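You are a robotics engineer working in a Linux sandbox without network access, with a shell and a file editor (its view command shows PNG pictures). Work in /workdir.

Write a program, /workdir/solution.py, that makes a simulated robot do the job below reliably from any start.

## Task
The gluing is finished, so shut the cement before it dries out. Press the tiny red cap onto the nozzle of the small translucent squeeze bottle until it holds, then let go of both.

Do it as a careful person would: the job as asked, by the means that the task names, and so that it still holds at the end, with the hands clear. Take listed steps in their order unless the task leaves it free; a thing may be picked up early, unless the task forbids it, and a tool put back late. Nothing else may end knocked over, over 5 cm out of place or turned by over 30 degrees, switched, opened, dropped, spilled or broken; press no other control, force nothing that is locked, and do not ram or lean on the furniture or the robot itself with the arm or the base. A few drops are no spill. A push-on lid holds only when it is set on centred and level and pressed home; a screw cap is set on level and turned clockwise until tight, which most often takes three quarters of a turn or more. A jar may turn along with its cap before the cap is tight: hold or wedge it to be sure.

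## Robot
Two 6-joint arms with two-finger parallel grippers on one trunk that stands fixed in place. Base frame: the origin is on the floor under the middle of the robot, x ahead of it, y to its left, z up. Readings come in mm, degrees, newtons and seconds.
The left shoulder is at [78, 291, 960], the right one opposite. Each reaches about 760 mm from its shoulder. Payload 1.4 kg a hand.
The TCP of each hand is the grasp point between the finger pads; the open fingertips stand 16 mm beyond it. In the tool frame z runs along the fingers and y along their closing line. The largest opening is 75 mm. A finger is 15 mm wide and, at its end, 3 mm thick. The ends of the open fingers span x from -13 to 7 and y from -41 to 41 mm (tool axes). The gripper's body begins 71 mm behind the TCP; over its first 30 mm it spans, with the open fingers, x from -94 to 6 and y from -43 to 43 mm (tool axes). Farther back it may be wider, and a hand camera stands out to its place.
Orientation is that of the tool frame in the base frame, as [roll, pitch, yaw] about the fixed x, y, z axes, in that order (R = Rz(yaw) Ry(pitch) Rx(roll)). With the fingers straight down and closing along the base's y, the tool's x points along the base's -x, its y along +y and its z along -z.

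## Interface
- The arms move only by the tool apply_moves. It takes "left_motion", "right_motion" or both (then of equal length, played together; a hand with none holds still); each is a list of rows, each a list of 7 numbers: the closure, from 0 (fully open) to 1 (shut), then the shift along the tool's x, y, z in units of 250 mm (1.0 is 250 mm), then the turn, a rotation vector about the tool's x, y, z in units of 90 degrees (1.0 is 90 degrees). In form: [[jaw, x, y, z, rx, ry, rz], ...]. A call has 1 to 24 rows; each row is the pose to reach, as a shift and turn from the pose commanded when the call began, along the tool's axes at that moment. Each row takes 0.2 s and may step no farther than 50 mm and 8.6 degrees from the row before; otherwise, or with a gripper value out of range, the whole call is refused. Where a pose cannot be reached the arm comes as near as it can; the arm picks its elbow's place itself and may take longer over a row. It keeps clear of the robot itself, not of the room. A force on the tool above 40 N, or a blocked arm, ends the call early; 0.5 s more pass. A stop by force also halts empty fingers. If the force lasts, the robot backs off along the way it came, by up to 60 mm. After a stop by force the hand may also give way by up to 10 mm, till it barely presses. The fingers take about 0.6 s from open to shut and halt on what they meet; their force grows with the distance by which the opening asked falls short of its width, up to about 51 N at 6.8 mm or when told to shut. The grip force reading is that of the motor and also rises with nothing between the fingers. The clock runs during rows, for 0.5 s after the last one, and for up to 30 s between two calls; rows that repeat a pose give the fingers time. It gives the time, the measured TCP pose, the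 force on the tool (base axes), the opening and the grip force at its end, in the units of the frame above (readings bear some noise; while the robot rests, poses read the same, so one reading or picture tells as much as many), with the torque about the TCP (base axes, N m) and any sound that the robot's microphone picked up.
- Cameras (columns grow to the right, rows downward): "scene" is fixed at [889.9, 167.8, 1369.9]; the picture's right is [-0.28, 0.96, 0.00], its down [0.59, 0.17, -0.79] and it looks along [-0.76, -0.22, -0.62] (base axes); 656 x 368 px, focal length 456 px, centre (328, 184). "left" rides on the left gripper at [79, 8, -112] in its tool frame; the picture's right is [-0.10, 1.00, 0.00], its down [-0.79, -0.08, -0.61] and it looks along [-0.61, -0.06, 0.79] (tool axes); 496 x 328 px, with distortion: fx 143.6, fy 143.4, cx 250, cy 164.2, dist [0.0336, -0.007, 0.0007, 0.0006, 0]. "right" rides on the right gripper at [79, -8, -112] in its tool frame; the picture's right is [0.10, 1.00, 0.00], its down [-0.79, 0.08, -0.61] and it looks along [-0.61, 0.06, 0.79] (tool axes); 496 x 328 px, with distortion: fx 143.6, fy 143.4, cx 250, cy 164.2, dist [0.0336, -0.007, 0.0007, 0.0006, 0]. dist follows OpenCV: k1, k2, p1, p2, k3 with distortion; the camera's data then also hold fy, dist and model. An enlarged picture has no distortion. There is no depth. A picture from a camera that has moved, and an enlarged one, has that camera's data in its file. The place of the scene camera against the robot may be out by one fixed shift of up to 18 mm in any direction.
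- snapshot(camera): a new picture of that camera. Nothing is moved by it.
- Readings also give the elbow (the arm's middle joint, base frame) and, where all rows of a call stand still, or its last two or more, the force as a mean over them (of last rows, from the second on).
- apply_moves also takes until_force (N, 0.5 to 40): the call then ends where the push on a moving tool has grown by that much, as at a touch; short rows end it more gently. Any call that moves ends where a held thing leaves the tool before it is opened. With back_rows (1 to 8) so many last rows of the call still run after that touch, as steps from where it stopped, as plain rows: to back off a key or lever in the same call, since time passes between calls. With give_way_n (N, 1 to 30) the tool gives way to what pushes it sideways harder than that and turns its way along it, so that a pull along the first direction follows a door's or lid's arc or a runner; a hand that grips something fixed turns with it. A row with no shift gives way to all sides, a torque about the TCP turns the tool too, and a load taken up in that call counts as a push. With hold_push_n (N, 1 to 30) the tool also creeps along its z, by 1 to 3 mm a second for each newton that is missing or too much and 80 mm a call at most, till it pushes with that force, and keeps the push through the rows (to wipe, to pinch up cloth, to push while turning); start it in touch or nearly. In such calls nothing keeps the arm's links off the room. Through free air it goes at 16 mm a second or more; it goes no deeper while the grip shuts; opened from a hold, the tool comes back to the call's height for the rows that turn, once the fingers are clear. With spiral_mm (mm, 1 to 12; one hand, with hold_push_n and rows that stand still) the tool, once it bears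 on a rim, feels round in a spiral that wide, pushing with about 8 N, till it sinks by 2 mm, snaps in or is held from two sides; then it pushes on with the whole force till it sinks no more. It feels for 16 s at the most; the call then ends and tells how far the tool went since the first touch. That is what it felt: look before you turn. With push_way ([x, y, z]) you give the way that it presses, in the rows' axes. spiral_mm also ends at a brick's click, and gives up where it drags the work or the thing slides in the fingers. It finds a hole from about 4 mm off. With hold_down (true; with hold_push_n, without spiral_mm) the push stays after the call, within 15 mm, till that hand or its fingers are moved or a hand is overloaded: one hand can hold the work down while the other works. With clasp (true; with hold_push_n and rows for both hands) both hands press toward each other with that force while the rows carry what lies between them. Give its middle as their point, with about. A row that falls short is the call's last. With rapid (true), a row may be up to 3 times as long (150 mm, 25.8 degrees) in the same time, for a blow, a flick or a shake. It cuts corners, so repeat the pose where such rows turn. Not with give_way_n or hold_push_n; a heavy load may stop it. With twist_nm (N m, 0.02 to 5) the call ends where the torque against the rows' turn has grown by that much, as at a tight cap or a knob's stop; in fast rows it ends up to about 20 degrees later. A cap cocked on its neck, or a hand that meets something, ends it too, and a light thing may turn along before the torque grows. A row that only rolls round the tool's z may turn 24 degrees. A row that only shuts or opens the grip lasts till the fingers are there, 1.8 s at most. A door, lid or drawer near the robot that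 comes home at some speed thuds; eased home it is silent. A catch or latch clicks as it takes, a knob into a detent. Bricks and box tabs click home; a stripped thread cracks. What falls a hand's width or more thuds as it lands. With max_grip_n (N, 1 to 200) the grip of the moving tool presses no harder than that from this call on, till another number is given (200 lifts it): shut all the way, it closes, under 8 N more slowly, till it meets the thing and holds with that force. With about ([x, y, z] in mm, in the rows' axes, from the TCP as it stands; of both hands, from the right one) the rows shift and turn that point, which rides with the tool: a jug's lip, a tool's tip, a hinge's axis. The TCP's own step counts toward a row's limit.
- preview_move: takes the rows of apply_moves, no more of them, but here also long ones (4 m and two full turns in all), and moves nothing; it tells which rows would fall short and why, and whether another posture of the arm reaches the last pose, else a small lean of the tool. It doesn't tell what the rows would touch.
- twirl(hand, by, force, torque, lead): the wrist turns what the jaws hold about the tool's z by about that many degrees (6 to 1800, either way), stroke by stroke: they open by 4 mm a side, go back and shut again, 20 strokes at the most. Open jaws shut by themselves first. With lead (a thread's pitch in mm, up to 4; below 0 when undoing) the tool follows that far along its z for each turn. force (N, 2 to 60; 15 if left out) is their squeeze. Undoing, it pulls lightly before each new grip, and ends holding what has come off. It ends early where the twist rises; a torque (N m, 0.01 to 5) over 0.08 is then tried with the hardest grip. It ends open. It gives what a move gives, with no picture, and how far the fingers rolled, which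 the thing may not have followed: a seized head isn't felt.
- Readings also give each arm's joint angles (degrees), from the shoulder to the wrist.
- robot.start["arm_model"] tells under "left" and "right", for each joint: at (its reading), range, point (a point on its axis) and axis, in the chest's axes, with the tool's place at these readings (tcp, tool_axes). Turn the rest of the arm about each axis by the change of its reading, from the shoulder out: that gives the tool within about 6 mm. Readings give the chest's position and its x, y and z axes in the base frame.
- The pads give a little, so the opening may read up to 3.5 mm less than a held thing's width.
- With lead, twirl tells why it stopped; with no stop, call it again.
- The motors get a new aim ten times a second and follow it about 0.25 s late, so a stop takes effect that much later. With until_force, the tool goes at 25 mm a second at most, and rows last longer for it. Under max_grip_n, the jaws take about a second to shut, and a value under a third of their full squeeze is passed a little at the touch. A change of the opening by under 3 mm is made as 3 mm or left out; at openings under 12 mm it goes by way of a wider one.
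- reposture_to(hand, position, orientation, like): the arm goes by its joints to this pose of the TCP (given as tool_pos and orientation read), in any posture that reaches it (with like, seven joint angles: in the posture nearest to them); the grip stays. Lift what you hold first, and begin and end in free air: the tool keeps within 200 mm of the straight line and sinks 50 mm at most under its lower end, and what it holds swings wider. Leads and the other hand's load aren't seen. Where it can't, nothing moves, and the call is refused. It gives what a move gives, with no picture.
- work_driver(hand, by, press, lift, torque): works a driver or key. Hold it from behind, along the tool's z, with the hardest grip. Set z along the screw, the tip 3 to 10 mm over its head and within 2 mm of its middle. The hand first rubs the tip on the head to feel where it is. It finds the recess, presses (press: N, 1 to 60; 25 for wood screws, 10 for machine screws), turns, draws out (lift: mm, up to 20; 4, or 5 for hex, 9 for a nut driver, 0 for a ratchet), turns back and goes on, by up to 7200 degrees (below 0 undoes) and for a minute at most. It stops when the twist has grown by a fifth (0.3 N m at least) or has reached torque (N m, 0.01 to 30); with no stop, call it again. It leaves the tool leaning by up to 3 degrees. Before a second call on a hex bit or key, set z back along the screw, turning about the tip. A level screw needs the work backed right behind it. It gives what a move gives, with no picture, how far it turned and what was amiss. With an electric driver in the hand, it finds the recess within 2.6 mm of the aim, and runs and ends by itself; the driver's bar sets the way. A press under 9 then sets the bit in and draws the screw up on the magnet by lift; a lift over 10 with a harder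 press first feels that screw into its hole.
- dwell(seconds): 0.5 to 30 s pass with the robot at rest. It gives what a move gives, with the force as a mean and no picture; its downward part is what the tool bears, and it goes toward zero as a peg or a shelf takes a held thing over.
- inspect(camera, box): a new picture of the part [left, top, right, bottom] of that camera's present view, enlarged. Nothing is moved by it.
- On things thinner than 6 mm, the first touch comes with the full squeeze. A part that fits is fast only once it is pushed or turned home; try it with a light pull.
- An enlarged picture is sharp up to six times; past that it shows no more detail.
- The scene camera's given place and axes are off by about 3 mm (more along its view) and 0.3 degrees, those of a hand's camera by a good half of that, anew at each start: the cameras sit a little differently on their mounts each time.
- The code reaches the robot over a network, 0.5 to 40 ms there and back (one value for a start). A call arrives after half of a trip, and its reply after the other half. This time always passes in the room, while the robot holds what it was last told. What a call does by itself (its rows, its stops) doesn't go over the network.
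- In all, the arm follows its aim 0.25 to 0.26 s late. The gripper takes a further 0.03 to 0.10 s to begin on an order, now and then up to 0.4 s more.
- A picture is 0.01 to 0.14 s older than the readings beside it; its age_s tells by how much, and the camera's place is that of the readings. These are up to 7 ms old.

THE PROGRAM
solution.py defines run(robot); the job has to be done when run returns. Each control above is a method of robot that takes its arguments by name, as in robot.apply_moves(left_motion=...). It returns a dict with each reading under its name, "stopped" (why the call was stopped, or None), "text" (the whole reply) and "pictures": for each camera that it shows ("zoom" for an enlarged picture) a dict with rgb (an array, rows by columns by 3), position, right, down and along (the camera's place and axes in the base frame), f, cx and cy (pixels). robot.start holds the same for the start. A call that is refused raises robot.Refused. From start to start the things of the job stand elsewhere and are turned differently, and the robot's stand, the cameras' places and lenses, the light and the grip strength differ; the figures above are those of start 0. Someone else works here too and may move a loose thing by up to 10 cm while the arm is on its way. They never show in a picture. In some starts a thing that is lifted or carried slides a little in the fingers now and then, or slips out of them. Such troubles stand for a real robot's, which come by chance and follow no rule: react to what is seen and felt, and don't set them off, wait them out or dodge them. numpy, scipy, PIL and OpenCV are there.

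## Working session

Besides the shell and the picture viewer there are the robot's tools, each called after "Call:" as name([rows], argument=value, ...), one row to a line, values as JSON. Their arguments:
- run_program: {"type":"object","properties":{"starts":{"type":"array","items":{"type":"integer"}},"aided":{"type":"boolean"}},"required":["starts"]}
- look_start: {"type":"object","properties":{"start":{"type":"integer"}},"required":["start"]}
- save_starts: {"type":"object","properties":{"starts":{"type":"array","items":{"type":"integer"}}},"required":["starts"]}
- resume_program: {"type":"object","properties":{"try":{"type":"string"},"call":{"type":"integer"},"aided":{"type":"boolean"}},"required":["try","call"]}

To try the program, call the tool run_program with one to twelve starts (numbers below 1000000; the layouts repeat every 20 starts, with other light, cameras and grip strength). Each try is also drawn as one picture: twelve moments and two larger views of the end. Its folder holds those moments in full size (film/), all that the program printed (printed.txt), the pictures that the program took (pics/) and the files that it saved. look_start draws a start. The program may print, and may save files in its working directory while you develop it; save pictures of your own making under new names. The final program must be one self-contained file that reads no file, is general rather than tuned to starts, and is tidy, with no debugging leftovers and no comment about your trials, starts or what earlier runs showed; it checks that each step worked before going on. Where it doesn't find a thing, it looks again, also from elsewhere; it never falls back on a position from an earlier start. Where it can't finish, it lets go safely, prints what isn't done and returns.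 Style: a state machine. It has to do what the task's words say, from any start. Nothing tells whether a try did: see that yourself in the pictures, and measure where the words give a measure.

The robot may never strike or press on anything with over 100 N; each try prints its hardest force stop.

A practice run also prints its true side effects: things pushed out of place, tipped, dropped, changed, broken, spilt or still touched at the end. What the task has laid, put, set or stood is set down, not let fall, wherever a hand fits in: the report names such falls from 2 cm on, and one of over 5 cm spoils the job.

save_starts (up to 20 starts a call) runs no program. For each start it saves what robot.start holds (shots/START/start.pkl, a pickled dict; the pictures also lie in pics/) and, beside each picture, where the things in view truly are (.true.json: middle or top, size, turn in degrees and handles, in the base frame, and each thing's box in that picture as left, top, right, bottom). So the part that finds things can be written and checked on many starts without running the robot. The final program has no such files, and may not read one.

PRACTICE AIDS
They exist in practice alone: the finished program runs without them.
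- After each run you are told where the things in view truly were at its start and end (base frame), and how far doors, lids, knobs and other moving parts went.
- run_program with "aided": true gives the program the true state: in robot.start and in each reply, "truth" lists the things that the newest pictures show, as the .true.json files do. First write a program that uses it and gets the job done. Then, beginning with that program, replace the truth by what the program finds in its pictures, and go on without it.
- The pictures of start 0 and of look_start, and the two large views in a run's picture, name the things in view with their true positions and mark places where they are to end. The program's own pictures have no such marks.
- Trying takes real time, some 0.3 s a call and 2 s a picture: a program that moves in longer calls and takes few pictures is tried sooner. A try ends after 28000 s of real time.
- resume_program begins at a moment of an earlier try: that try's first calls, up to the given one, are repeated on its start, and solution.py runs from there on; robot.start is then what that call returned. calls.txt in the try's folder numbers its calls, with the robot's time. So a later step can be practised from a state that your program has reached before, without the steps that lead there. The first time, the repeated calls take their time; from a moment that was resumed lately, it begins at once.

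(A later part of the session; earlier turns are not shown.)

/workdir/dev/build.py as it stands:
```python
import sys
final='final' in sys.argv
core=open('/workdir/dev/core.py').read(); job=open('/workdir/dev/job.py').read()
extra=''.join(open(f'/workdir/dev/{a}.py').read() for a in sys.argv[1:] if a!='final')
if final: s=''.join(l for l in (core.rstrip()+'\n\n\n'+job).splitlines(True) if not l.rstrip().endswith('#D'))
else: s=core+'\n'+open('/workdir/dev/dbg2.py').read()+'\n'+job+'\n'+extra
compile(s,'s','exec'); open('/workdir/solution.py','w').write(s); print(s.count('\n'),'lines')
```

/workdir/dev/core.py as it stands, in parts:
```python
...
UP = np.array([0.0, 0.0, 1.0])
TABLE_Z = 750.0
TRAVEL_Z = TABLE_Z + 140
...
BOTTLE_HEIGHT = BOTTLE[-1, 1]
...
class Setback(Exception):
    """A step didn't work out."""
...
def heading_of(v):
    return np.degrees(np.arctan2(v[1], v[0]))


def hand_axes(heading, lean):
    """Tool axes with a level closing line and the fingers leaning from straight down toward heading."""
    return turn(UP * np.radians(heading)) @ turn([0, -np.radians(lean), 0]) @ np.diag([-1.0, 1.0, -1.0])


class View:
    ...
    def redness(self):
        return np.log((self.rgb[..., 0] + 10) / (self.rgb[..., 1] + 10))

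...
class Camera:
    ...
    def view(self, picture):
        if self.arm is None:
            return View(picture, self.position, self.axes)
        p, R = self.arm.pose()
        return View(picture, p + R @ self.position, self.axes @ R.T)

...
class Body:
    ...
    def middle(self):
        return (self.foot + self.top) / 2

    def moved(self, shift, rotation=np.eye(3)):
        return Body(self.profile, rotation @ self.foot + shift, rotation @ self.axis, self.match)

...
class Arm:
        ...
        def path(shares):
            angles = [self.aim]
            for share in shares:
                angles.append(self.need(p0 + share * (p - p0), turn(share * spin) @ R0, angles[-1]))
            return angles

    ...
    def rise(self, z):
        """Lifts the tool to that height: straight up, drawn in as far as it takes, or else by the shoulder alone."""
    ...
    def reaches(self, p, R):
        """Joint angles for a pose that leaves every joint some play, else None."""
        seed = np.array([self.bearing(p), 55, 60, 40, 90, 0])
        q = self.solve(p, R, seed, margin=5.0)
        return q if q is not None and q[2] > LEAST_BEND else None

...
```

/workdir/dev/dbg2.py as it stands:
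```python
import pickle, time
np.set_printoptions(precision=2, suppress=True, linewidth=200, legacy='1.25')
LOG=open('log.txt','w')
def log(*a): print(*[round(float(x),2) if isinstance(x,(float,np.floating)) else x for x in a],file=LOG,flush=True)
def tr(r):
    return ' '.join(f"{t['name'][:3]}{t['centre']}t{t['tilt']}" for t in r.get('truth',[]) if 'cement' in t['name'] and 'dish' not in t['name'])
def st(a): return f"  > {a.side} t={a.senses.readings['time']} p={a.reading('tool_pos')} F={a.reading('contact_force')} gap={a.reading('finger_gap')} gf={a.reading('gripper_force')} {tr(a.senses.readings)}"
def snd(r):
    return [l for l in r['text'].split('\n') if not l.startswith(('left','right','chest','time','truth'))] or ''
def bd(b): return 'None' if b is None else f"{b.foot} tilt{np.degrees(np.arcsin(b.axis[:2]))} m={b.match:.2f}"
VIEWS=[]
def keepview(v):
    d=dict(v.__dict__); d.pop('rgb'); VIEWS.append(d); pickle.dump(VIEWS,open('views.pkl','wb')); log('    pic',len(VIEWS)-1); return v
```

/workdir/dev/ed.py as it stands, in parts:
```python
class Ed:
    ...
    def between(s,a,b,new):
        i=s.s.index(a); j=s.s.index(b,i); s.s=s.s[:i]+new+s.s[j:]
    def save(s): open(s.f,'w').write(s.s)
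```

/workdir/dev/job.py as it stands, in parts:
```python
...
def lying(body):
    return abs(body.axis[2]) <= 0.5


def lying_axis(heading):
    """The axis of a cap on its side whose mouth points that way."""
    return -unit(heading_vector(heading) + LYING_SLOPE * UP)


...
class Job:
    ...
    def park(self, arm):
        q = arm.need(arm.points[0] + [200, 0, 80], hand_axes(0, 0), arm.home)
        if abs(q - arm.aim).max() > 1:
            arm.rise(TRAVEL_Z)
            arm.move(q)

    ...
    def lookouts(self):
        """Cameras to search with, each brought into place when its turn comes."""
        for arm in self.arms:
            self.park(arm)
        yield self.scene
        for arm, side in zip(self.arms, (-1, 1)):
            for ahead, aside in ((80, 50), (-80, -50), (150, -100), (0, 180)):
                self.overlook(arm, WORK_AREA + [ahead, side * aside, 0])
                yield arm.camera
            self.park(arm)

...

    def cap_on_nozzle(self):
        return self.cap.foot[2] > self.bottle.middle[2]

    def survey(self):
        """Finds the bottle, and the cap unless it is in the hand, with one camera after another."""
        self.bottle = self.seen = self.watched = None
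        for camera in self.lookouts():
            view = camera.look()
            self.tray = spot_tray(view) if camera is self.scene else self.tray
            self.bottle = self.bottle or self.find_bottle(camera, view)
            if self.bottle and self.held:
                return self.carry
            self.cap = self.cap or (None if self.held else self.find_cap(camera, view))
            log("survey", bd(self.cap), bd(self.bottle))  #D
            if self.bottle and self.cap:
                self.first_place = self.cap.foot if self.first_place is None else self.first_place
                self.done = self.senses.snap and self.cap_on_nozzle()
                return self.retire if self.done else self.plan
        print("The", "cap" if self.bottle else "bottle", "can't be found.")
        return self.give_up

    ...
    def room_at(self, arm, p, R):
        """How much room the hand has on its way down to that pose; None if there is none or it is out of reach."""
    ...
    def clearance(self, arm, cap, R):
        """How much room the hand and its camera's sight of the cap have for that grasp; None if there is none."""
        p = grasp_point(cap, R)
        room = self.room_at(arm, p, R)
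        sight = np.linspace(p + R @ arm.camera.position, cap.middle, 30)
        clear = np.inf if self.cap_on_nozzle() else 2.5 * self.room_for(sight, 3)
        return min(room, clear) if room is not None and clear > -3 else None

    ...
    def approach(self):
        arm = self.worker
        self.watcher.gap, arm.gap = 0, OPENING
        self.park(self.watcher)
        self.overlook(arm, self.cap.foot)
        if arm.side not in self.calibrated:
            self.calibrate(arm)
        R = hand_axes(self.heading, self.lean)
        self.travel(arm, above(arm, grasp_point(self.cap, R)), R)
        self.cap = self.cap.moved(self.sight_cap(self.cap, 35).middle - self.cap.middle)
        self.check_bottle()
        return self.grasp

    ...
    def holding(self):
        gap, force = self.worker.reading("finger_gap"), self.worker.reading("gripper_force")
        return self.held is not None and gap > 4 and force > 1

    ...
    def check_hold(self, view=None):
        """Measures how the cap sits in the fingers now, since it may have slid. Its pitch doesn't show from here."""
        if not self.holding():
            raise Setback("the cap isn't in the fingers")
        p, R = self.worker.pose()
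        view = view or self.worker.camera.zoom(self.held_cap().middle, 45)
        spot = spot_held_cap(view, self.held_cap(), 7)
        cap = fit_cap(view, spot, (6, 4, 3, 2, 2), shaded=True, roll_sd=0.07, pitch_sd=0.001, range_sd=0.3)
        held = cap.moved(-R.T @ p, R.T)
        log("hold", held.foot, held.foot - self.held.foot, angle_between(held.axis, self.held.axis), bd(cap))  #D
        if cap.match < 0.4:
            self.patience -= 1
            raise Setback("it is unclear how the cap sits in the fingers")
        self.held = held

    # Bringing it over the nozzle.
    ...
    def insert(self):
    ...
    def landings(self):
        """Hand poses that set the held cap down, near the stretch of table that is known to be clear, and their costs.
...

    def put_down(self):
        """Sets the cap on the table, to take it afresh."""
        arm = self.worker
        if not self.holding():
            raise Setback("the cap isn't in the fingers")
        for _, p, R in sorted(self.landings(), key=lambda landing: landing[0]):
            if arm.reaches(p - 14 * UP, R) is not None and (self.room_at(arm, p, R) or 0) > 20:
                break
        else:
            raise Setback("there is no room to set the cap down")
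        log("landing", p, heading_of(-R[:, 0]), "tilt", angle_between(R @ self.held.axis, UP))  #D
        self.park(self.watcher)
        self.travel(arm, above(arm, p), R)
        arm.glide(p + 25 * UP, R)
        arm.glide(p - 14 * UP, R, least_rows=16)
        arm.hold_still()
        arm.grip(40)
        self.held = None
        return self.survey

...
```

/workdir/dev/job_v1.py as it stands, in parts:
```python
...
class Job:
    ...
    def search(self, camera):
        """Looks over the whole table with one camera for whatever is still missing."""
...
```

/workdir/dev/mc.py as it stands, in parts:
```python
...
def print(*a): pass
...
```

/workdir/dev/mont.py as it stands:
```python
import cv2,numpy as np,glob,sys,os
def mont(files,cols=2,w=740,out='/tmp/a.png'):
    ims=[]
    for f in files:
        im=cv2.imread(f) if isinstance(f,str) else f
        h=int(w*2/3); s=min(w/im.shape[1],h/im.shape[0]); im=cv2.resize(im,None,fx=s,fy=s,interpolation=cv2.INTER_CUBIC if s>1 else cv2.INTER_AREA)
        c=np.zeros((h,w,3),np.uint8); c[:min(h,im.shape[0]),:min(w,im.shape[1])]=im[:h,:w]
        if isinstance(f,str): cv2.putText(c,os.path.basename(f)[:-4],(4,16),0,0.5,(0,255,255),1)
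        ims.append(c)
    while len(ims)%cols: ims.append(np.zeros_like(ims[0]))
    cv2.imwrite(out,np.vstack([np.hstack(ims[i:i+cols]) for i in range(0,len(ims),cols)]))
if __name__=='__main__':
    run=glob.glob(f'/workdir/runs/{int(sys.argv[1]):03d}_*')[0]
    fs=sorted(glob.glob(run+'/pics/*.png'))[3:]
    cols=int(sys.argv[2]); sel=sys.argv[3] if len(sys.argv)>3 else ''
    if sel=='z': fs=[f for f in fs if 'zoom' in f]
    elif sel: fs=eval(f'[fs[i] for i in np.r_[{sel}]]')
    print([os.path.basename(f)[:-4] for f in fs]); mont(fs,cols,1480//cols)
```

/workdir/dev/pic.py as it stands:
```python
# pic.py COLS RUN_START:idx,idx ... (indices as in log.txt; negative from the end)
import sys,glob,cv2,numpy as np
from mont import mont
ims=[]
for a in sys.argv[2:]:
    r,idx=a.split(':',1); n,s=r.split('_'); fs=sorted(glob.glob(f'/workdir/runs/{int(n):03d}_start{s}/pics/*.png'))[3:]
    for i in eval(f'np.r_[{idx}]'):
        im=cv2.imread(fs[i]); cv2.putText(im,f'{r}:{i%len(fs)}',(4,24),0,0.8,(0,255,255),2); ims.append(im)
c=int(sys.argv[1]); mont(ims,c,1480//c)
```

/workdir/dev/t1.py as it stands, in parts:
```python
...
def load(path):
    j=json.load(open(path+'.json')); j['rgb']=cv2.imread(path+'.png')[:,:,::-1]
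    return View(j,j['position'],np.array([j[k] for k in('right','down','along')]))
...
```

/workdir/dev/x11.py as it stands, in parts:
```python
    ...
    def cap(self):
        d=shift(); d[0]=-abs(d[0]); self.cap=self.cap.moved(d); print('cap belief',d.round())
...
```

```bash
cd /workdir; cat > /tmp/e.py <<'EOF'
import sys; sys.path.insert(0,'dev'); from ed import Ed
e=Ed('dev/job.py')
e.rep('''    def cap_on_nozzle(self):
        return self.cap.foot[2] > self.bottle.middle[2]

''','')
e.rep('''def lying_axis(heading):''','''def on_nozzle(cap):
    return cap.foot[2] > TABLE_Z + BOTTLE_HEIGHT / 2


def lying_axis(heading):''')
e.rep('self.senses.snap and self.cap_on_nozzle()','self.senses.snap and on_nozzle(self.cap)')
e.rep('np.inf if self.cap_on_nozzle() else','np.inf if on_nozzle(cap) else')
e.rep('''        for arm in self.arms:
            self.park(arm)
        yield self.scene
''','''        self.park(self.watcher)
        if self.held:
            self.worker.rise(TRAVEL_Z)
            yield self.scene
        self.park(self.worker)
        yield self.scene
''')
e.between('''        """Measures how the cap sits in the fingers now''','''        if not self.holding():''','''        """Measures how the cap sits in the fingers now, since it may have slid.

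        Its pitch doesn't show from here, and against a red ground the last measure has to stand."""
''')
e.rep('''        if cap.match < 0.4:
            self.patience -= 1
            raise Setback("it is unclear how the cap sits in the fingers")
        self.held = held
''','''        if cap.match > 0.4:
            self.held = held
        elif np.mean(view.redness() > 0.45) < 0.1:
            self.patience -= 1
            raise Setback("it is unclear how the cap sits in the fingers")
''')
e.rep('''    def put_down(self):
''','''    def can_right(self, cap):
        """Whether a hand would have room for the grasp that rights a cap lying like that."""
        R = hand_axes(heading_of(-cap.axis), 46)
        return any((self.clearance(arm, cap, R) or 0) > 18 for arm in self.arms)

    def put_down(self):
''')
e.rep('''        for _, p, R in sorted(self.landings(), key=lambda landing: landing[0]):
            if arm.reaches(p - 14 * UP, R) is not None and (self.room_at(arm, p, R) or 0) > 20:
                break
''','''        landings = sorted(self.landings(), key=lambda landing: landing[0])
        for choosy, (_, p, R) in itertools.product((True, False), landings):
            if arm.reaches(p - 14 * UP, R) is not None and (self.room_at(arm, p, R) or 0) > 20:
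                landed = self.held.moved(p, R)
                if not (choosy and lying(landed)) or self.can_right(landed):
                    break
''')
e.save()
EOF
python3 /tmp/e.py && python3 dev/build.py x13; grep -n "cap_on_nozzle" dev/job.py; cat dev/x11.py
```

```text
1333 lines
import types
def run(robot, _run=run):
    seed=int(robot.start['right_tool_pos'][0]*10+robot.start['left_joint angles'][0]*1000+robot.start['pictures']['scene']['rgb'].sum())%99991
    rng=np.random.default_rng(seed)
    x=[t for t in robot.start['truth'] if 'squeeze' in t['name']][0]['centre'][0]
    mode=MODES[min(MODES,key=lambda k:abs(k-x))]
    def shift(): return heading_vector(rng.uniform(0,360))*rng.uniform(50,100)
    done=[]
    def once(name,f,after=False):
        orig=getattr(Job,name)
        def wrapped(self):
            if done: return orig(self)
            done.append(1)
            if after:
                r=orig(self); f(self); return r
            f(self); return orig(self)
        wrapped.__name__=name; setattr(Job,name,wrapped)
    def cap(self):
        d=shift(); d[0]=-abs(d[0]); self.cap=self.cap.moved(d); print('cap belief',d.round())
    def bot(self):
        d=shift(); d[0]=-abs(d[0]) if x>500 else d[0]; self.bottle=self.bottle.moved(d); print('bottle belief',d.round())
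    def late(self):
        d=shift(); d[0]=-abs(d[0]) if x>500 else d[0]; print('late',d.round()); self.bottle=self.bottle.moved(d); self.seen=self.seen.moved(d)
        self.worker.rise(TRAVEL_Z); self.worker.glide(*self.capping_pose(self.seen,26,12))
        if mode=='align': self.watched=self.watched.moved(d)
    if mode=='cap': once('plan',cap)
    if mode=='bottle': once('plan',bot)
    if mode=='carry': once('carry',bot)
    if mode=='watch': once('watch',late)
    if mode=='align': once('align',late)
    if mode=='deaf':
        def note(self,reply): self.readings=reply; return reply
        Senses.note=note
    if mode=='giveup':
        def watch(self): raise Setback('test')
        Job.watch=watch; globals()['MOST_SETBACKS']=2
    print(mode); _run(robot)
MODES={337:'cap',409:'bottle',556:'cap',342:'carry',368:'watch',414:'align',639:'carry',363:'deaf',384:'giveup',513:'bottle',530:'deaf',423:'watch'}
```

Call:
run_program(starts=[397,393,395,398,392,417,410,411,406,408,409,400], aided=true)

```text
start 397: the program ran to its end; ended at 140 s after 92 calls; force stops 0; side effects: none; picture: runs/050_start397/film.png
truly, at the start (base frame, mm): squeeze bottle of plastic cement middle [423.0, 38.0, 791.0], turned -136.0 degrees; square yellow-rimmed tray middle [469.0, 417.0, 760.0], turned -42.0 degrees
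truly, at the end (base frame, mm): squeeze bottle of plastic cement middle [424.0, 39.0, 791.0], turned -136.0 degrees; square yellow-rimmed tray middle [469.0, 417.0, 760.0], turned -42.0 degrees; red cap of the cement bottle middle [424.0, 39.0, 834.0], turned -96.0 degrees
Setback in carry: test drop.
The cap is pressed onto the bottle.

start 393: the program ran to its end; ended at 270 s after 167 calls; force stops 0; side effects: none; picture: runs/050_start393/film.png
truly, at the start (base frame, mm): squeeze bottle of plastic cement middle [513.0, -103.0, 791.0], turned -153.0 degrees; square yellow-rimmed tray middle [469.0, 275.0, 760.0], turned -42.0 degrees
truly, at the end (base frame, mm): squeeze bottle of plastic cement middle [514.0, -103.0, 791.0], turned -153.0 degrees; square yellow-rimmed tray middle [469.0, 275.0, 760.0], turned -42.0 degrees; red cap of the cement bottle middle [514.0, -103.0, 834.0], turned -143.0 degrees; sponge middle [339.0, 622.0, 769.0]; mobile phone middle [612.0, 429.0, 754.0], turned 23.0 degrees
Setback in carry: test drop.
Setback in insert: the cap didn't slide onto the nozzle.
The cap is pressed onto the bottle.

start 395: the program ran to its end; ended at 254 s after 158 calls; force stops 0; side effects: none; picture: runs/050_start395/film.png
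truly, at the start (base frame, mm): squeeze bottle of plastic cement middle [530.0, -102.0, 791.0], turned 80.0 degrees; square yellow-rimmed tray middle [504.0, 310.0, 760.0], turned -42.0 degrees
truly, at the end (base frame, mm): squeeze bottle of plastic cement middle [531.0, -102.0, 791.0], turned 80.0 degrees; square yellow-rimmed tray middle [504.0, 310.0, 760.0], turned -42.0 degrees; red cap of the cement bottle middle [531.0, -102.0, 834.0], turned 94.0 degrees; sponge middle [375.0, 658.0, 769.0]
Setback in carry: test drop.
Setback in grasp: the hand has no room at the cap as it lies.
Setback in insert: it is unclear how the cap sits in the fingers.
The cap is pressed onto the bottle.

start 398: the program ran to its end; ended at 242 s after 153 calls; force stops 0; side effects: none; picture: runs/050_start398/film.png
truly, at the start (base frame, mm): squeeze bottle of plastic cement middle [320.0, 127.0, 791.0], turned -2.0 degrees; square yellow-rimmed tray middle [433.0, 381.0, 760.0], turned -42.0 degrees; red cap of the cement bottle middle [537.0, -14.0, 756.0], turned -45.0 degrees
truly, at the end (base frame, mm): squeeze bottle of plastic cement middle [320.0, 127.0, 791.0], turned -2.0 degrees; red cap of the cement bottle middle [320.0, 127.0, 834.0], turned -72.0 degrees; square yellow-rimmed tray middle [433.0, 381.0, 760.0], turned -42.0 degrees
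Setback in carry: test drop.
The cap is pressed onto the bottle.

start 392: the program ran to its end; ended at 229 s after 150 calls; force stops 0; side effects: none; picture: runs/050_start392/film.png
truly, at the start (base frame, mm): squeeze bottle of plastic cement middle [466.0, 8.0, 791.0], turned 62.0 degrees; sponge middle [339.0, 622.0, 769.0]; lid middle [548.0, 654.0, 996.0], turned -45.0 degrees; square yellow-rimmed tray middle [469.0, 275.0, 760.0], turned -42.0 degrees; drinking bottle middle [548.0, 654.0, 879.0], turned -45.0 degrees; red cap of the cement bottle middle [573.0, -120.0, 756.0], turned -45.0 degrees; empty clear cup middle [474.0, 728.0, 800.0], turned -45.0 degrees; cap of the light blue marker pen middle [626.0, 583.0, 857.0], turned -45.0 degrees; mobile phone middle [612.0, 429.0, 754.0], turned 23.0 degrees; light blue marker pen middle [626.0, 583.0, 810.0], turned -45.0 degrees; cap of the black marker pen middle [663.0, 581.0, 857.0], turned -45.0 degrees; lid middle [694.0, 487.0, 866.0], turned -35.0 degrees; navy pen basket middle [643.0, 580.0, 800.0], turned -45.0 degrees
truly, at the end (base frame, mm): squeeze bottle of plastic cement middle [466.0, 8.0, 791.0], turned 62.0 degrees; square yellow-rimmed tray middle [469.0, 275.0, 760.0], turned -42.0 degrees; red cap of the cement bottle middle [466.0, 8.0, 834.0], turned 2.0 degrees; sponge middle [339.0, 622.0, 769.0]; mobile phone middle [612.0, 429.0, 754.0], turned 23.0 degrees
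Setback in carry: test drop.
Setback in grasp: the fingers don't come to rest round the cap.
The cap is pressed onto the bottle.

start 417: the program ran to its end; ended at 142 s after 90 calls; force stops 0; side effects: none; picture: runs/050_start417/film.png
truly, at the start (base frame, mm): squeeze bottle of plastic cement middle [423.0, 38.0, 791.0], turned -136.0 degrees; red cap of the cement bottle middle [573.0, 21.0, 756.0], turned -45.0 degrees; square yellow-rimmed tray middle [469.0, 416.0, 760.0], turned -42.0 degrees
truly, at the end (base frame, mm): squeeze bottle of plastic cement middle [424.0, 39.0, 791.0], turned -136.0 degrees; square yellow-rimmed tray middle [469.0, 416.0, 760.0], turned -42.0 degrees; red cap of the cement bottle middle [424.0, 39.0, 834.0], turned 52.0 degrees
Setback in carry: test drop.
The cap is pressed onto the bottle.

start 410: the program ran to its end; ended at 130 s after 88 calls; force stops 0; side effects: none; picture: runs/050_start410/film.png
truly, at the start (base frame, mm): squeeze bottle of plastic cement middle [363.0, 31.0, 791.0], turned -114.0 degrees; square yellow-rimmed tray middle [504.0, 311.0, 760.0], turned -42.0 degrees; red cap of the cement bottle middle [608.0, -85.0, 756.0], turned -45.0 degrees
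truly, at the end (base frame, mm): squeeze bottle of plastic cement middle [363.0, 30.0, 791.0], turned -114.0 degrees; red cap of the cement bottle middle [363.0, 30.0, 834.0], turned -28.0 degrees; square yellow-rimmed tray middle [504.0, 311.0, 760.0], turned -42.0 degrees; sponge middle [375.0, 658.0, 769.0]
Setback in carry: the right arm stopped short.
The cap is pressed onto the bottle.

start 411: the program ran to its end; ended at 294 s after 174 calls; force stops 0; side effects: none; picture: runs/050_start411/film.png
truly, at the start (base frame, mm): squeeze bottle of plastic cement middle [384.0, -9.0, 791.0], turned 61.0 degrees; red cap of the cement bottle middle [537.0, -85.0, 756.0], turned -45.0 degrees; square yellow-rimmed tray middle [433.0, 311.0, 760.0], turned -42.0 degrees
truly, at the end (base frame, mm): squeeze bottle of plastic cement middle [384.0, -9.0, 791.0], turned 61.0 degrees; square yellow-rimmed tray middle [433.0, 311.0, 760.0], turned -42.0 degrees; red cap of the cement bottle middle [384.0, -9.0, 834.0], turned 5.0 degrees; sponge middle [304.0, 658.0, 769.0]; mobile phone middle [577.0, 464.0, 754.0], turned 23.0 degrees
Setback in carry: test drop.
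Setback in grasp: the cap rests otherwise than it seemed.
The cap is pressed onto the bottle.

start 406: the program ran to its end; ended at 141 s after 88 calls; force stops 0; side effects: none; picture: runs/050_start406/film.png
truly, at the start (base frame, mm): squeeze bottle of plastic cement middle [414.0, -19.0, 791.0], turned -83.0 degrees; square yellow-rimmed tray middle [433.0, 310.0, 760.0], turned -42.0 degrees; red cap of the cement bottle middle [537.0, -85.0, 756.0], turned -45.0 degrees; plain-headed moulding middle [653.0, 55.0, 754.0], turned -20.0 degrees; cone peg middle [659.0, -42.0, 752.0], turned -165.0 degrees
truly, at the end (base frame, mm): squeeze bottle of plastic cement middle [415.0, -20.0, 791.0], turned -83.0 degrees; square yellow-rimmed tray middle [433.0, 310.0, 760.0], turned -42.0 degrees; red cap of the cement bottle middle [415.0, -20.0, 834.0], turned 75.0 degrees; sponge middle [304.0, 658.0, 769.0]; mobile phone middle [577.0, 464.0, 754.0], turned 23.0 degrees
Setback in carry: test drop.
The cap is pressed onto the bottle.

start 408: the program ran to its end; ended at 261 s after 155 calls; force stops 0; side effects: none; picture: runs/050_start408/film.png
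truly, at the start (base frame, mm): squeeze bottle of plastic cement middle [639.0, 30.0, 791.0], turned 175.0 degrees; red cap of the cement bottle middle [643.0, -49.0, 756.0], turned -45.0 degrees
truly, at the end (base frame, mm): squeeze bottle of plastic cement middle [640.0, 30.0, 791.0], turned 175.0 degrees; square yellow-rimmed tray middle [539.0, 346.0, 760.0], turned -42.0 degrees
Setback in carry: test drop.
The cap is pressed onto the bottle.

start 409: the program ran to its end; ended at 467 s after 341 calls; force stops 0; side effects: none; picture: runs/050_start409/film.png
truly, at the start (base frame, mm): squeeze bottle of plastic cement middle [613.0, 101.0, 791.0], turned 117.0 degrees; sponge middle [375.0, 658.0, 769.0]; square yellow-rimmed tray middle [504.0, 310.0, 760.0], turned -42.0 degrees; lid middle [583.0, 689.0, 996.0], turned -45.0 degrees; drinking bottle middle [583.0, 689.0, 879.0], turned -45.0 degrees
truly, at the end (base frame, mm): squeeze bottle of plastic cement middle [613.0, 101.0, 791.0], turned 118.0 degrees; square yellow-rimmed tray middle [504.0, 310.0, 760.0], turned -42.0 degrees; red cap of the cement bottle middle [613.0, 101.0, 834.0], turned 112.0 degrees; sponge middle [375.0, 658.0, 769.0]
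Setback in approach: the bottle has been moved.
Setback in approach: the bottle has been moved.
Setback in carry: test drop.
Setback in approach: the bottle has been moved.
Setback in approach: the bottle has been moved.
Setback in approach: the bottle has been moved.
The cap is pressed onto the bottle.

start 400: the program ran to its end; ended at 313 s after 182 calls; force stops 0; side effects: none; picture: runs/050_start400/film.png
truly, at the start (base frame, mm): squeeze bottle of plastic cement middle [337.0, 43.0, 791.0], turned 175.0 degrees; red cap of the cement bottle middle [573.0, -49.0, 756.0], turned -45.0 degrees; square yellow-rimmed tray middle [469.0, 346.0, 760.0], turned -42.0 degrees
truly, at the end (base frame, mm): squeeze bottle of plastic cement middle [338.0, 43.0, 791.0], turned 175.0 degrees; red cap of the cement bottle middle [338.0, 43.0, 834.0], turned 164.0 degrees; square yellow-rimmed tray middle [469.0, 346.0, 760.0], turned -42.0 degrees
Setback in carry: test drop.
Setback in grasp: the cap rests otherwise than it seemed.
Setback in approach: the cap rests otherwise than it seemed.
The cap is pressed onto the bottle.
```

```bash
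cd /workdir; sed -n 1,75p runs/050_start409/log.txt | sed 's/squ\[[^]]*\]t0//' | cut -c1-170; grep -c "has been moved" runs/0[345]*/log.txt | grep -v ":0"
```

```text
STATE survey
  > left t=3.6 p=[260.8 300.1 999.2] F=[2.9 1.9 1.9] gap=75.0 gf=0.1   
  > right t=7.7 p=[ 260.2 -300.6  999. ] F=[1.9 1.9 1.1] gap=75.0 gf=0.0   
    pic 0
    pic 1
   bottle scene 0.46 [483.34 343.37 732.58] tilt[-4.14 -1.8 ] m=0.50
    pic 2
   bottle scene 0.21 [713.97  31.43 770.07] tilt[5.42 6.74] m=0.41
    pic 3
   bottle scene 0.32 [ 742.38 -346.79  756.9 ] tilt[-1.78 -5.24] m=0.37
    pic 4
   cap scene [604.02 -93.17 745.95] tilt[ 1.37 -1.17] m=1.00
survey [601.2 -90.8 750. ] tilt[0. 0.] m=1.00 None
  > right t=11.9 p=[ 424.7 -127.5  911.4] F=[-3.9 -1.9 -0.8] gap=75.0 gf=0.0 red[608.0, -85.0, 756.0]t0  
    pic 5
    pic 6
   bottle right 0.26 [568.64 320.65 760.5 ] tilt[ 1.98 -5.99] m=0.39
    pic 7
   bottle right 0.24 [489.09 350.38 733.48] tilt[-4.27 -4.86] m=0.48
    pic 8
   bottle right 0.2 [470.54 296.68 763.59] tilt[-3.31  1.04] m=0.37
survey [601.2 -90.8 750. ] tilt[0. 0.] m=1.00 None
  > right t=15.2 p=[299.5 -69.8 908.3] F=[4.8 2.5 0.8] gap=75.0 gf=0.1   
    pic 9
    pic 10
   bottle right 0.36 [506.34 332.25 746.44] tilt[5.74 1.89] m=0.52
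    pic 11
   bottle right 0.23 [539.29 306.11 746.09] tilt[10.41 10.2 ] m=0.43
    pic 12
   bottle right 0.53 [208.96 -79.7  725.18] tilt[-1.55 -1.31] m=0.67
survey [601.2 -90.8 750. ] tilt[0. 0.] m=1.00 None
  > right t=20.6 p=[455.8 -29.  913.9] F=[-5.3 -3.5 -1.3] gap=75.0 gf=0.0   
    pic 13
    pic 14
   bottle right 0.21 [476.7  322.99 780.71] tilt[ 0.78 -0.05] m=0.36
    pic 15
   bottle right 0.7 [620.96 120.03 773.45] tilt[-3.92 -5.38] m=0.88
      bore 0.51 [ 0.29 -0.3 ]
survey [601.2 -90.8 750. ] tilt[0. 0.] m=1.00 [621.06 119.99 750.  ] tilt[0. 0.] m=0.89
STATE plan
plan [  4.8    1.   -35.83  49.  ]
STATE approach
  > right t=26.9 p=[ 262.7 -299.4  998.5] F=[3.1 0.8 1.7] gap=0.0 gf=37.2   
  > left t=31.3 p=[447.6  20.9 913.3] F=[-5.   4.1 -0.9] gap=75.0 gf=0.1  red[608.0, -85.0, 756.0]t0  
    pic 16
fingers [-1.98  1.    1.29]
  > left t=34.9 p=[564.6 -63.1 893.6] F=[-4.6  2.5  0.6] gap=75.0 gf=0.1  red[608.0, -85.0, 756.0]t0  
    pic 17
   cap left [ 607.96 -102.47  761.24] tilt[2.88 2.01] m=1.00
    pic 18
    pic 19
   bottle scene 0.42 [636.38 146.99 728.86] tilt[-3.66 -2.02] m=0.48
    pic 20
   bottle scene 0.83 [605.03  95.66 753.5 ] tilt[-0.36  0.51] m=0.88
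      bore 0.47 [0.17 0.18]
SETBACK the bottle has been moved 
STATE recover
STATE release
  > left t=37.0 p=[566.6 -64.6 895.5] F=[-3.   2.3 -0.1] gap=21.6 gf=0.1  red[608.0, -85.0, 756.0]t0  
STATE verify
STATE survey
  > left t=40.4 p=[472.4 165.6 947.4] F=[ 4.5 -2.1  0.8] gap=21.6 gf=0.0  red[608.0, -85.0, 756.0]t0  
  > left t=43.8 p=[263.  299.8 998.2] F=[ 3.5 -1.8  0.9] gap=21.6 gf=0.0   
    pic 21
    pic 22
   bottle scene 0.3 [ 745.45 -349.18  752.42] tilt[-1.27 -6.52] m=0.36
    pic 23
   bottle scene 0.43 [376.71 208.98 732.19] tilt[-3.75 -5.13] m=0.53
    pic 24
   bottle scene 0.28 [559.88 259.54 743.04] tilt[-3.99  0.67] m=0.37
survey [ 608.27 -102.26  761.23] tilt[0. 0.] m=1.00 None
  > right t=47.9 p=[ 425.8 -126.6  911.9] F=[-3.5 -2.5 -0.6] gap=0.0 gf=37.3  red[608.0, -85.0, 756.0]t0  
    pic 25
    pic 26
   bottle right 0.63 [621.31 119.33 780.06] tilt[-4.78 -5.37] m=0.87
runs/045_start333/log.txt:1
runs/050_start409/log.txt:5
```

```bash
cd /workdir; grep -B14 "SETBACK it is uncl" runs/050_start395/log.txt | cut -c1-170; echo; grep -B26 -A3 "SETBACK the cap didn" runs/050_start393/log.txt | cut -c1-170; echo;  grep -B40 "SETBACK the fingers" runs/050_start392/log.txt | grep -v "pic\|elbow" | cut -c1-170; echo; grep -B3 "SETBACK the right" runs/050_start410/log.txt | cut -c1-300
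```

```text
      bore 0.28 [-0.12 -0.37]
   track 0.81 [ 524.08 -108.41  735.26] tilt[1.82 0.06] m=0.87
      bore 0.5 [ 0.23 -0.39]
hold [ 3.91  0.63 13.46] [-4.02  0.7  -3.06] 1.41 [ 533.54 -102.45  846.66] tilt[-1.8  -0.12] m=0.34
   side 0.7 [ 529.21 -107.02  823.85] tilt[ 2.18 -0.11] m=0.77
   offset [1.16 0.14 7.12] misfit [-0.   -0.08 -0.    0.08]
align [1.16 0.14 7.12] [0.34 0.87] 0.43 [ 0.1   0.27 -3.88]
STATE insert
  > left t=213.9 p=[528.4 -99.7 848.1] F=[-5.3  4.6  0.7] gap=6.8 gf=45.6 squ[531.0, -102.0, 792.0]t0 red[531.0, -102.0, 836.0]t2  
    pic 63
    pic 64
   track 0.62 [ 532.   -102.19  752.69] tilt[-1.27  1.12] m=0.74
   track 0.59 [ 523.79 -109.1   735.9 ] tilt[1.81 0.04] m=0.82
hold [ 8.01 -0.57 16.53] [ 0.08 -0.51  0.01] 2.87 [ 532.16 -102.62  830.34] tilt[1.54 2.73] m=0.35
SETBACK it is unclear how the cap sits in the fingers 

   side 0.79 [ 512.29 -105.27  832.06] tilt[ 2.24 -3.4 ] m=0.82
   offset [-1.2  -1.4   3.36] misfit [ 0.02  0.4   0.01 -0.42]
align [-1.2  -1.4   3.36] [-1.55 -1.11] 1.53 [ 0.8   0.9  -2.55]
pose 0.0 lean 45.95
  > left t=218.6 p=[513.8 -93.7 852.8] F=[-0.3 -0.6  0.5] gap=6.7 gf=45.8 squ[513.0, -103.0, 791.0]t0 red[515.0, -103.0, 845.0]t4  
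   elbow 71.02 70.87
    pic 62
    pic 63
   track 0.74 [515.23 -98.62 746.63] tilt[0.07 0.92] m=0.70
      bore 0.23 [-0.   -0.46]
   track 0.84 [ 510.72 -101.2   746.96] tilt[ 0.94 -2.7 ] m=0.84
      bore 0.38 [-0.01 -0.24]
hold [ 4.19  1.08 14.86] [-4.04  0.98 -3.07] 2.74 [519.65 -98.32 839.24] tilt[-0.78 -1.75] m=0.22
   side 0.78 [ 514.72 -103.82  834.78] tilt[ 2.   -3.42] m=0.81
   offset [1.07 0.28 6.24] misfit [ 0.    0.05  0.   -0.05]
align [1.07 0.28 6.24] [0.26 0.95] 1.26 [-0.7   0.25 -4.36]
STATE insert
  > left t=222.3 p=[513.9 -93.7 845.8] F=[-3.   3.   1.4] gap=6.7 gf=46.3 squ[514.0, -104.0, 792.0]t1 red[515.0, -103.0, 839.0]t4  
    pic 64
    pic 65
   track 0.63 [515.58 -98.89 746.13] tilt[0.05 0.96] m=0.76
   track 0.74 [ 510.83 -102.29  747.27] tilt[ 0.96 -2.78] m=0.63
hold [ 3.82  1.03 14.6 ] [-4.41  0.94 -3.33] 2.47 [519.78 -98.38 832.67] tilt[-0.57 -1.55] m=0.18
   side 0.77 [ 514.49 -104.4   828.56] tilt[ 2.13 -3.59] m=0.81
   offset [ 0.86  0.59 -0.51] misfit [ 0.01  0.14  0.   -0.15]
insert [ 0.86  0.59 -0.51]
SETBACK the cap didn't slide onto the nozzle 
STATE recover
STATE withdraw
  > left t=225.8 p=[513.4 -94.  854.4] F=[-0.8 -0.3 -2.7] gap=6.7 gf=46.4 squ[513.0, -103.0, 791.0]t0 red[514.0, -102.0, 847.0]t4  

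  > right t=68.6 p=[470.4 -84.5 765.6] F=[1.5 0.8 2.3] gap=22.0 gf=0.1 squ[466.0, 8.0, 791.0]t0 red[469.0, -83.0, 754.0]t96  
   cap right [465.83 -80.58 751.64] tilt[ 37.77 -49.85] m=0.86
grasp [-1.29 -0.59 -2.79] [-0.64 -1.15 -2.61]
  > right t=71.2 p=[470.8 -84.3 765.5] F=[-1.4 -1.   1.8] gap=22.0 gf=0.0 squ[466.0, 8.0, 791.0]t0 red[469.0, -83.0, 754.0]t96  
   cap right [465.71 -80.54 751.39] tilt[ 38.27 -49.13] m=0.95
grasp [-1.83 -0.39 -2.99] [-0.81 -1.83 -4.1 ]
  > right t=74.0 p=[470.5 -85.  765.6] F=[-4.1 -1.4  2.6] gap=22.0 gf=0.4 squ[466.0, 8.0, 791.0]t0 red[469.0, -83.0, 754.0]t96  
   cap right [465.53 -80.77 751.8 ] tilt[ 37.96 -49.64] m=0.90
grasp [-1.58 -0.05 -2.62] [-0.97 -1.48 -5.41]
  > right t=76.6 p=[470.7 -85.2 765.7] F=[1.1 0.7 1.9] gap=22.0 gf=0.1 squ[466.0, 8.0, 791.0]t0 red[469.0, -83.0, 754.0]t96  
   cap right [465.56 -80.37 751.84] tilt[ 37.55 -49.96] m=0.93
grasp [-1.41  0.51 -2.7 ] [-1.61 -1.69 -5.82]
  > right t=79.4 p=[470.1 -85.3 765.6] F=[-0.1  0.   2.9] gap=22.0 gf=0.1 squ[466.0, 8.0, 791.0]t0 red[469.0, -83.0, 754.0]t96  
   cap right [465.83 -79.97 751.41] tilt[ 37.68 -49.99] m=0.89
grasp [-0.43  0.46 -3.  ] [-1.74 -1.68 -7.1 ]
  > right t=82.0 p=[470.1 -85.1 765.5] F=[-0.3 -0.2  4.1] gap=22.0 gf=0.1 squ[466.0, 8.0, 791.0]t0 red[469.0, -83.0, 754.0]t96  
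   cap right [465.68 -79.81 751.35] tilt[ 37.98 -49.59] m=0.90
grasp [-0.48  0.48 -2.98] [-1.73 -1.61 -8.52]
  > right t=84.6 p=[470.2 -85.3 765.4] F=[-2.1 -0.9  3.7] gap=22.0 gf=0.0 squ[466.0, 8.0, 791.0]t0 red[469.0, -83.0, 754.0]t96  
   cap right [465.84 -80.09 751.15] tilt[ 37.78 -49.87] m=0.90
grasp [-0.51  0.46 -3.06] [-2.18 -1.17 -9.61]
  > right t=87.2 p=[470.2 -85.2 765.4] F=[ 0.2 -0.1  5.8] gap=22.0 gf=0.0 squ[466.0, 8.0, 791.0]t0 red[469.0, -83.0, 754.0]t96  
   cap right [465.55 -80.14 751.35] tilt[ 37.96 -49.68] m=0.91
grasp [-0.76  0.47 -2.87] [ -2.34  -1.5  -10.83]
SETBACK the fingers don't come to rest round the cap 

  > right t=33.1 p=[600.3 -86.5 857.4] F=[-0.6  0.6 -2.5] gap=7.5 gf=11.2 squ[363.0, 31.0, 791.0]t0 red[604.0, -87.0, 836.0]t3  
  > right t=35.1 p=[585.  -78.4 859. ] F=[5.8 2.5 0.5] gap=5.2 gf=0.1 squ[363.0, 31.0, 791.0]t0 red[575.0, -66.0, 756.0]t0 ['heard: thud', 'stopped in row 7 (right hand): the held thing left the tool; the commanded pose is now the measured one'] 
still   > right t=35.9 p=[584.8 -78.3 858.8] F=[-1.1 -0.7 -0.2] gap=5.2 gf=0.1 squ[363.0, 31.0, 791.0]t0 red[575.0, -66.0, 756.0]t0
SETBACK the right arm stopped short 
```

```bash
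cd /workdir; python3 dev/pic.py 2 50_409:0,18,20,5
```

```text
(no output)
```

View /tmp/a.png

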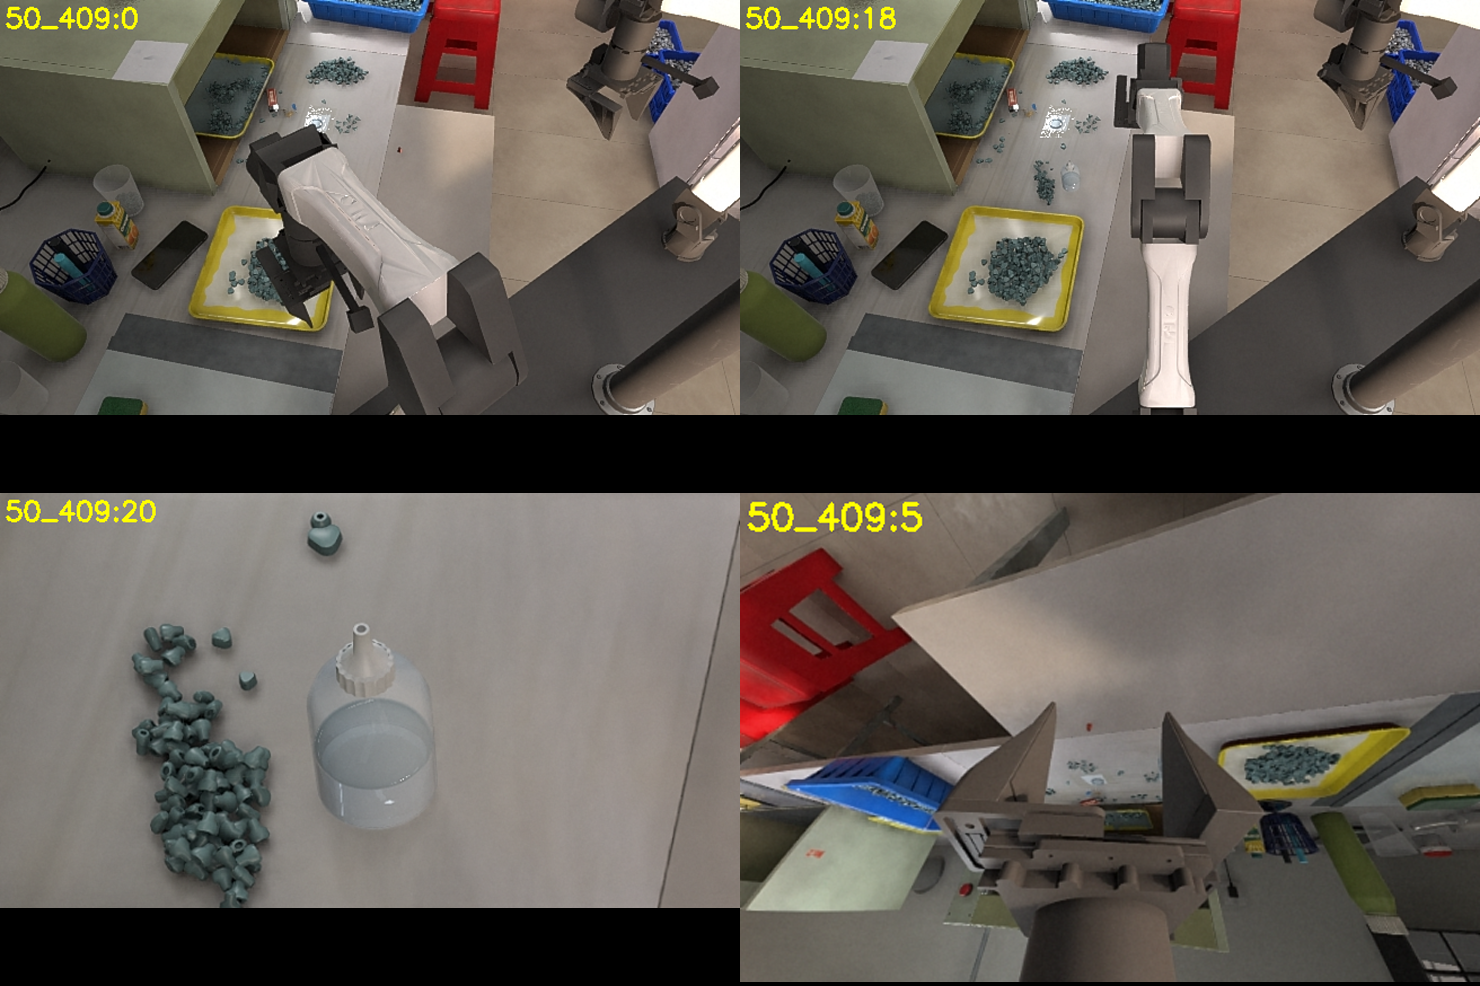

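```bash
cd /workdir; python3 - <<'EOF'
import glob,json,re,numpy as np
seen={}
for f in glob.glob('runs/*/pics/000_scene.json')+glob.glob('shots/*/pics/*scene.json'):
    if 'true' in f: continue
    m=re.search(r'start(\d+)|shots/(\d+)',f); s=int(m.group(1) or m.group(2))
    j=json.load(open(f)); seen[s]=(np.round(j['position']).astype(int).tolist(),j['f'])
import collections
by=collections.defaultdict(list)
for s in sorted(seen): by[s%20].append((s,*seen[s][0],round(seen[s][1])))
for k in sorted(by): print(k,by[k])
print(len(seen))
EOF
for f in runs/0[345]*/log.txt; do n=$(grep -m1 "^survey" $f | grep -c None); [ "$n" = 1 ] && echo $f; done
```

```text
0 [(0, 890, 168, 1370, 456), (20, 926, -122, 1341, 463), (40, 1152, -376, 1531, 506), (60, 780, 165, 1489, 455), (80, 894, 43, 1399, 424), (120, 942, -35, 1331, 438), (200, 890, -14, 1406, 419), (220, 737, 206, 1508, 482), (300, 804, 1, 1497, 406), (320, 935, -9, 1343, 437), (340, 864, 64, 1432, 428), (380, 1158, -178, 1610, 506), (400, 907, -111, 1372, 426)]
1 [(1, 926, 106, 1328, 506), (21, 728, 298, 1439, 506), (41, 1169, -162, 1598, 506), (61, 814, -86, 1473, 431), (81, 936, -112, 1329, 458), (121, 816, 15, 1473, 437), (201, 850, -267, 1384, 459), (221, 892, -175, 1371, 448), (301, 963, 34, 1288, 475), (321, 1218, -302, 1482, 506), (341, 893, 132, 1363, 468), (381, 827, 71, 1455, 450)]
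2 [(2, 1080, -12, 1706, 506), (22, 953, -30, 1309, 484), (42, 1017, 234, 1721, 506), (62, 909, -56, 1374, 472), (82, 950, -45, 1318, 482), (122, 316, 444, 1452, 506), (202, 1196, 75, 1567, 506), (222, 803, -142, 1474, 468), (242, 882, 44, 1404, 482), (362, 917, 196, 1286, 506), (382, 960, -1, 1300, 488)]
3 [(3, 970, -108, 1324, 500), (23, 969, 158, 1301, 506), (43, 800, 76, 1516, 506), (63, 939, 105, 1370, 504), (83, 832, 352, 1365, 506), (123, 922, 190, 1353, 506), (143, 894, -121, 1423, 496), (163, 815, -33, 1504, 504), (203, 832, -316, 1389, 506), (303, 925, 219, 1340, 506), (323, 870, 164, 1429, 506), (363, 948, 88, 1363, 503), (383, 906, 259, 1334, 506)]
4 [(4, 1148, -81, 1588, 506), (24, 798, 105, 1451, 435), (44, 867, 73, 1378, 439), (84, 1110, -198, 1611, 506), (124, 683, -166, 1527, 438), (204, 831, 188, 1388, 454), (304, 871, 201, 1328, 469), (324, 1075, 316, 1607, 506), (384, 889, 101, 1341, 454)]
5 [(5, 1273, -23, 1479, 506), (25, 916, -74, 1386, 435), (45, 806, -92, 1502, 408), (85, 1247, -47, 1517, 506), (125, 586, -662, 1793, 506), (205, 798, -90, 1508, 407), (305, 992, -184, 1344, 470), (325, 964, 5, 1309, 466), (345, 1238, 148, 1502, 506), (385, 919, -112, 1377, 433)]
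6 [(6, 834, -195, 1400, 453), (26, 550, 386, 1433, 506), (46, 902, -33, 1336, 475), (66, 747, -48, 1501, 452), (86, 1001, -107, 1744, 506), (206, 720, -184, 1502, 449), (306, 796, -62, 1461, 451), (326, 874, -111, 1373, 457), (346, 929, -119, 1287, 480), (386, 900, -4, 1337, 474), (406, 1181, -373, 1457, 506)]
7 [(7, 991, -60, 1778, 506), (27, 943, 159, 1296, 504), (47, 1151, 138, 1619, 506), (67, 934, -44, 1335, 462), (87, 930, -59, 1340, 462), (207, 860, -141, 1408, 458), (307, 813, 56, 1473, 436), (367, 938, -32, 1329, 463), (387, 787, 149, 1480, 449)]
8 [(8, 710, -380, 1488, 506), (28, 1139, 314, 1692, 506), (48, 685, -355, 1530, 506), (68, 985, -261, 1331, 506), (88, 924, 371, 1827, 506), (128, 721, 385, 1497, 506), (148, 855, 182, 1510, 506), (168, 1317, 14, 1550, 506), (188, 1028, -26, 1351, 506), (208, 1275, 301, 1535, 506), (328, 849, -337, 1436, 506), (348, 339, -469, 1479, 506), (368, 743, 338, 1506, 506), (388, 917, -217, 1441, 506), (408, 719, 370, 1504, 506)]
9 [(9, 942, -114, 1404, 506), (29, 878, -129, 1474, 506), (49, 1064, -434, 1646, 506), (89, 1019, -37, 1321, 506), (109, 878, -423, 1788, 506), (129, 994, -67, 1354, 506), (149, 948, -75, 1413, 506), (169, 1016, -44, 1338, 506), (189, 1277, 186, 1554, 506), (209, 1039, 75, 1301, 506), (229, 1003, -80, 1337, 506), (249, 1005, -113, 1328, 506), (269, 930, -336, 1312, 506), (289, 1001, 467, 1720, 506), (349, 999, 45, 1364, 506), (369, 966, 64, 1403, 506), (389, 957, -154, 1397, 506), (409, -1, 416, 1614, 434)]
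10 [(10, 970, -25, 1347, 435), (30, 973, -24, 1344, 433), (50, 976, -56, 1338, 435), (90, 991, -119, 1303, 444), (210, 924, -324, 1302, 460), (310, 743, 412, 1388, 506), (330, 872, 60, 1463, 430), (390, 1240, 121, 1554, 506), (410, 928, -80, 1406, 418)]
11 [(11, 672, 350, 1410, 506), (31, 829, -100, 1428, 438), (51, 693, 319, 1419, 506), (71, 907, -152, 1317, 462), (91, 900, 153, 1294, 506), (311, 771, -99, 1483, 431), (331, 850, -87, 1407, 443), (391, 920, 466, 1646, 506), (411, 865, 66, 1379, 506)]
12 [(12, 901, -122, 1392, 459), (32, 536, -531, 1408, 506), (52, 1203, -176, 1571, 506), (92, 963, 49, 1296, 506), (132, 874, 40, 1414, 506), (212, 997, 16, 1420, 506), (232, 970, -546, 1650, 506), (252, 848, -262, 1407, 453), (272, 758, -166, 1513, 444), (292, 775, -111, 1510, 450), (372, 1218, -212, 1538, 506), (392, 881, 431, 1445, 506)]
13 [(13, 896, -120, 1393, 490), (33, 685, 308, 1421, 506), (53, 817, -73, 1473, 506), (93, 936, -158, 1334, 495), (113, 850, -322, 1380, 495), (133, 898, -240, 1362, 492), (333, 961, -607, 1637, 506), (353, 946, 90, 1279, 506), (373, 1087, 139, 1666, 506), (393, 913, -162, 1365, 491)]
14 [(14, 728, -174, 1493, 506), (34, 198, -536, 1309, 506), (54, 871, -72, 1388, 506), (74, 838, 198, 1370, 506), (94, 1234, -131, 1470, 506), (314, 880, 41, 1368, 506), (374, 835, -178, 1402, 500), (394, 847, 85, 1396, 506)]
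15 [(15, 889, -291, 1387, 497), (35, 1179, 72, 1625, 506), (55, 963, -247, 1301, 498), (95, 1279, 21, 1497, 506), (135, 998, -85, 1291, 496), (155, 715, 323, 1449, 506), (315, 1174, 330, 1521, 506), (335, 894, 180, 1366, 506), (355, 883, -393, 1334, 506), (375, 862, -129, 1466, 482), (395, 1201, 103, 1595, 506)]
16 [(16, 828, 14, 1435, 506), (36, 836, -243, 1377, 506), (56, 781, 206, 1420, 506), (76, 850, -312, 1328, 506), (96, 858, -246, 1358, 506), (136, 851, -251, 1361, 506), (376, 944, -93, 1281, 506), (396, 893, 117, 1341, 506)]
17 [(17, 1249, 85, 1492, 506), (37, 814, -215, 1418, 506), (57, 1143, -271, 1575, 506), (97, 1141, 84, 1640, 506), (117, 802, -92, 1472, 450), (317, 764, 112, 1510, 446), (337, 1094, -63, 1688, 506), (397, 1200, -49, 1565, 506), (417, 772, 182, 1484, 462)]
18 [(18, 1110, -190, 1609, 506), (38, 1217, 223, 1463, 506), (58, 762, -54, 1492, 408), (98, 1178, 61, 1556, 506), (118, 834, 47, 1430, 425), (378, 870, 41, 1387, 433), (398, 888, 139, 1345, 456)]
19 [(19, 938, -269, 1291, 476), (39, 887, 60, 1389, 481), (59, 870, -203, 1408, 448), (99, 843, -275, 1419, 448), (139, 937, -149, 1335, 464), (379, 881, -203, 1397, 450), (399, 942, -559, 1681, 506)]
211
runs/030_start19/log.txt
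runs/040_start122/log.txt
runs/050_start409/log.txt
```

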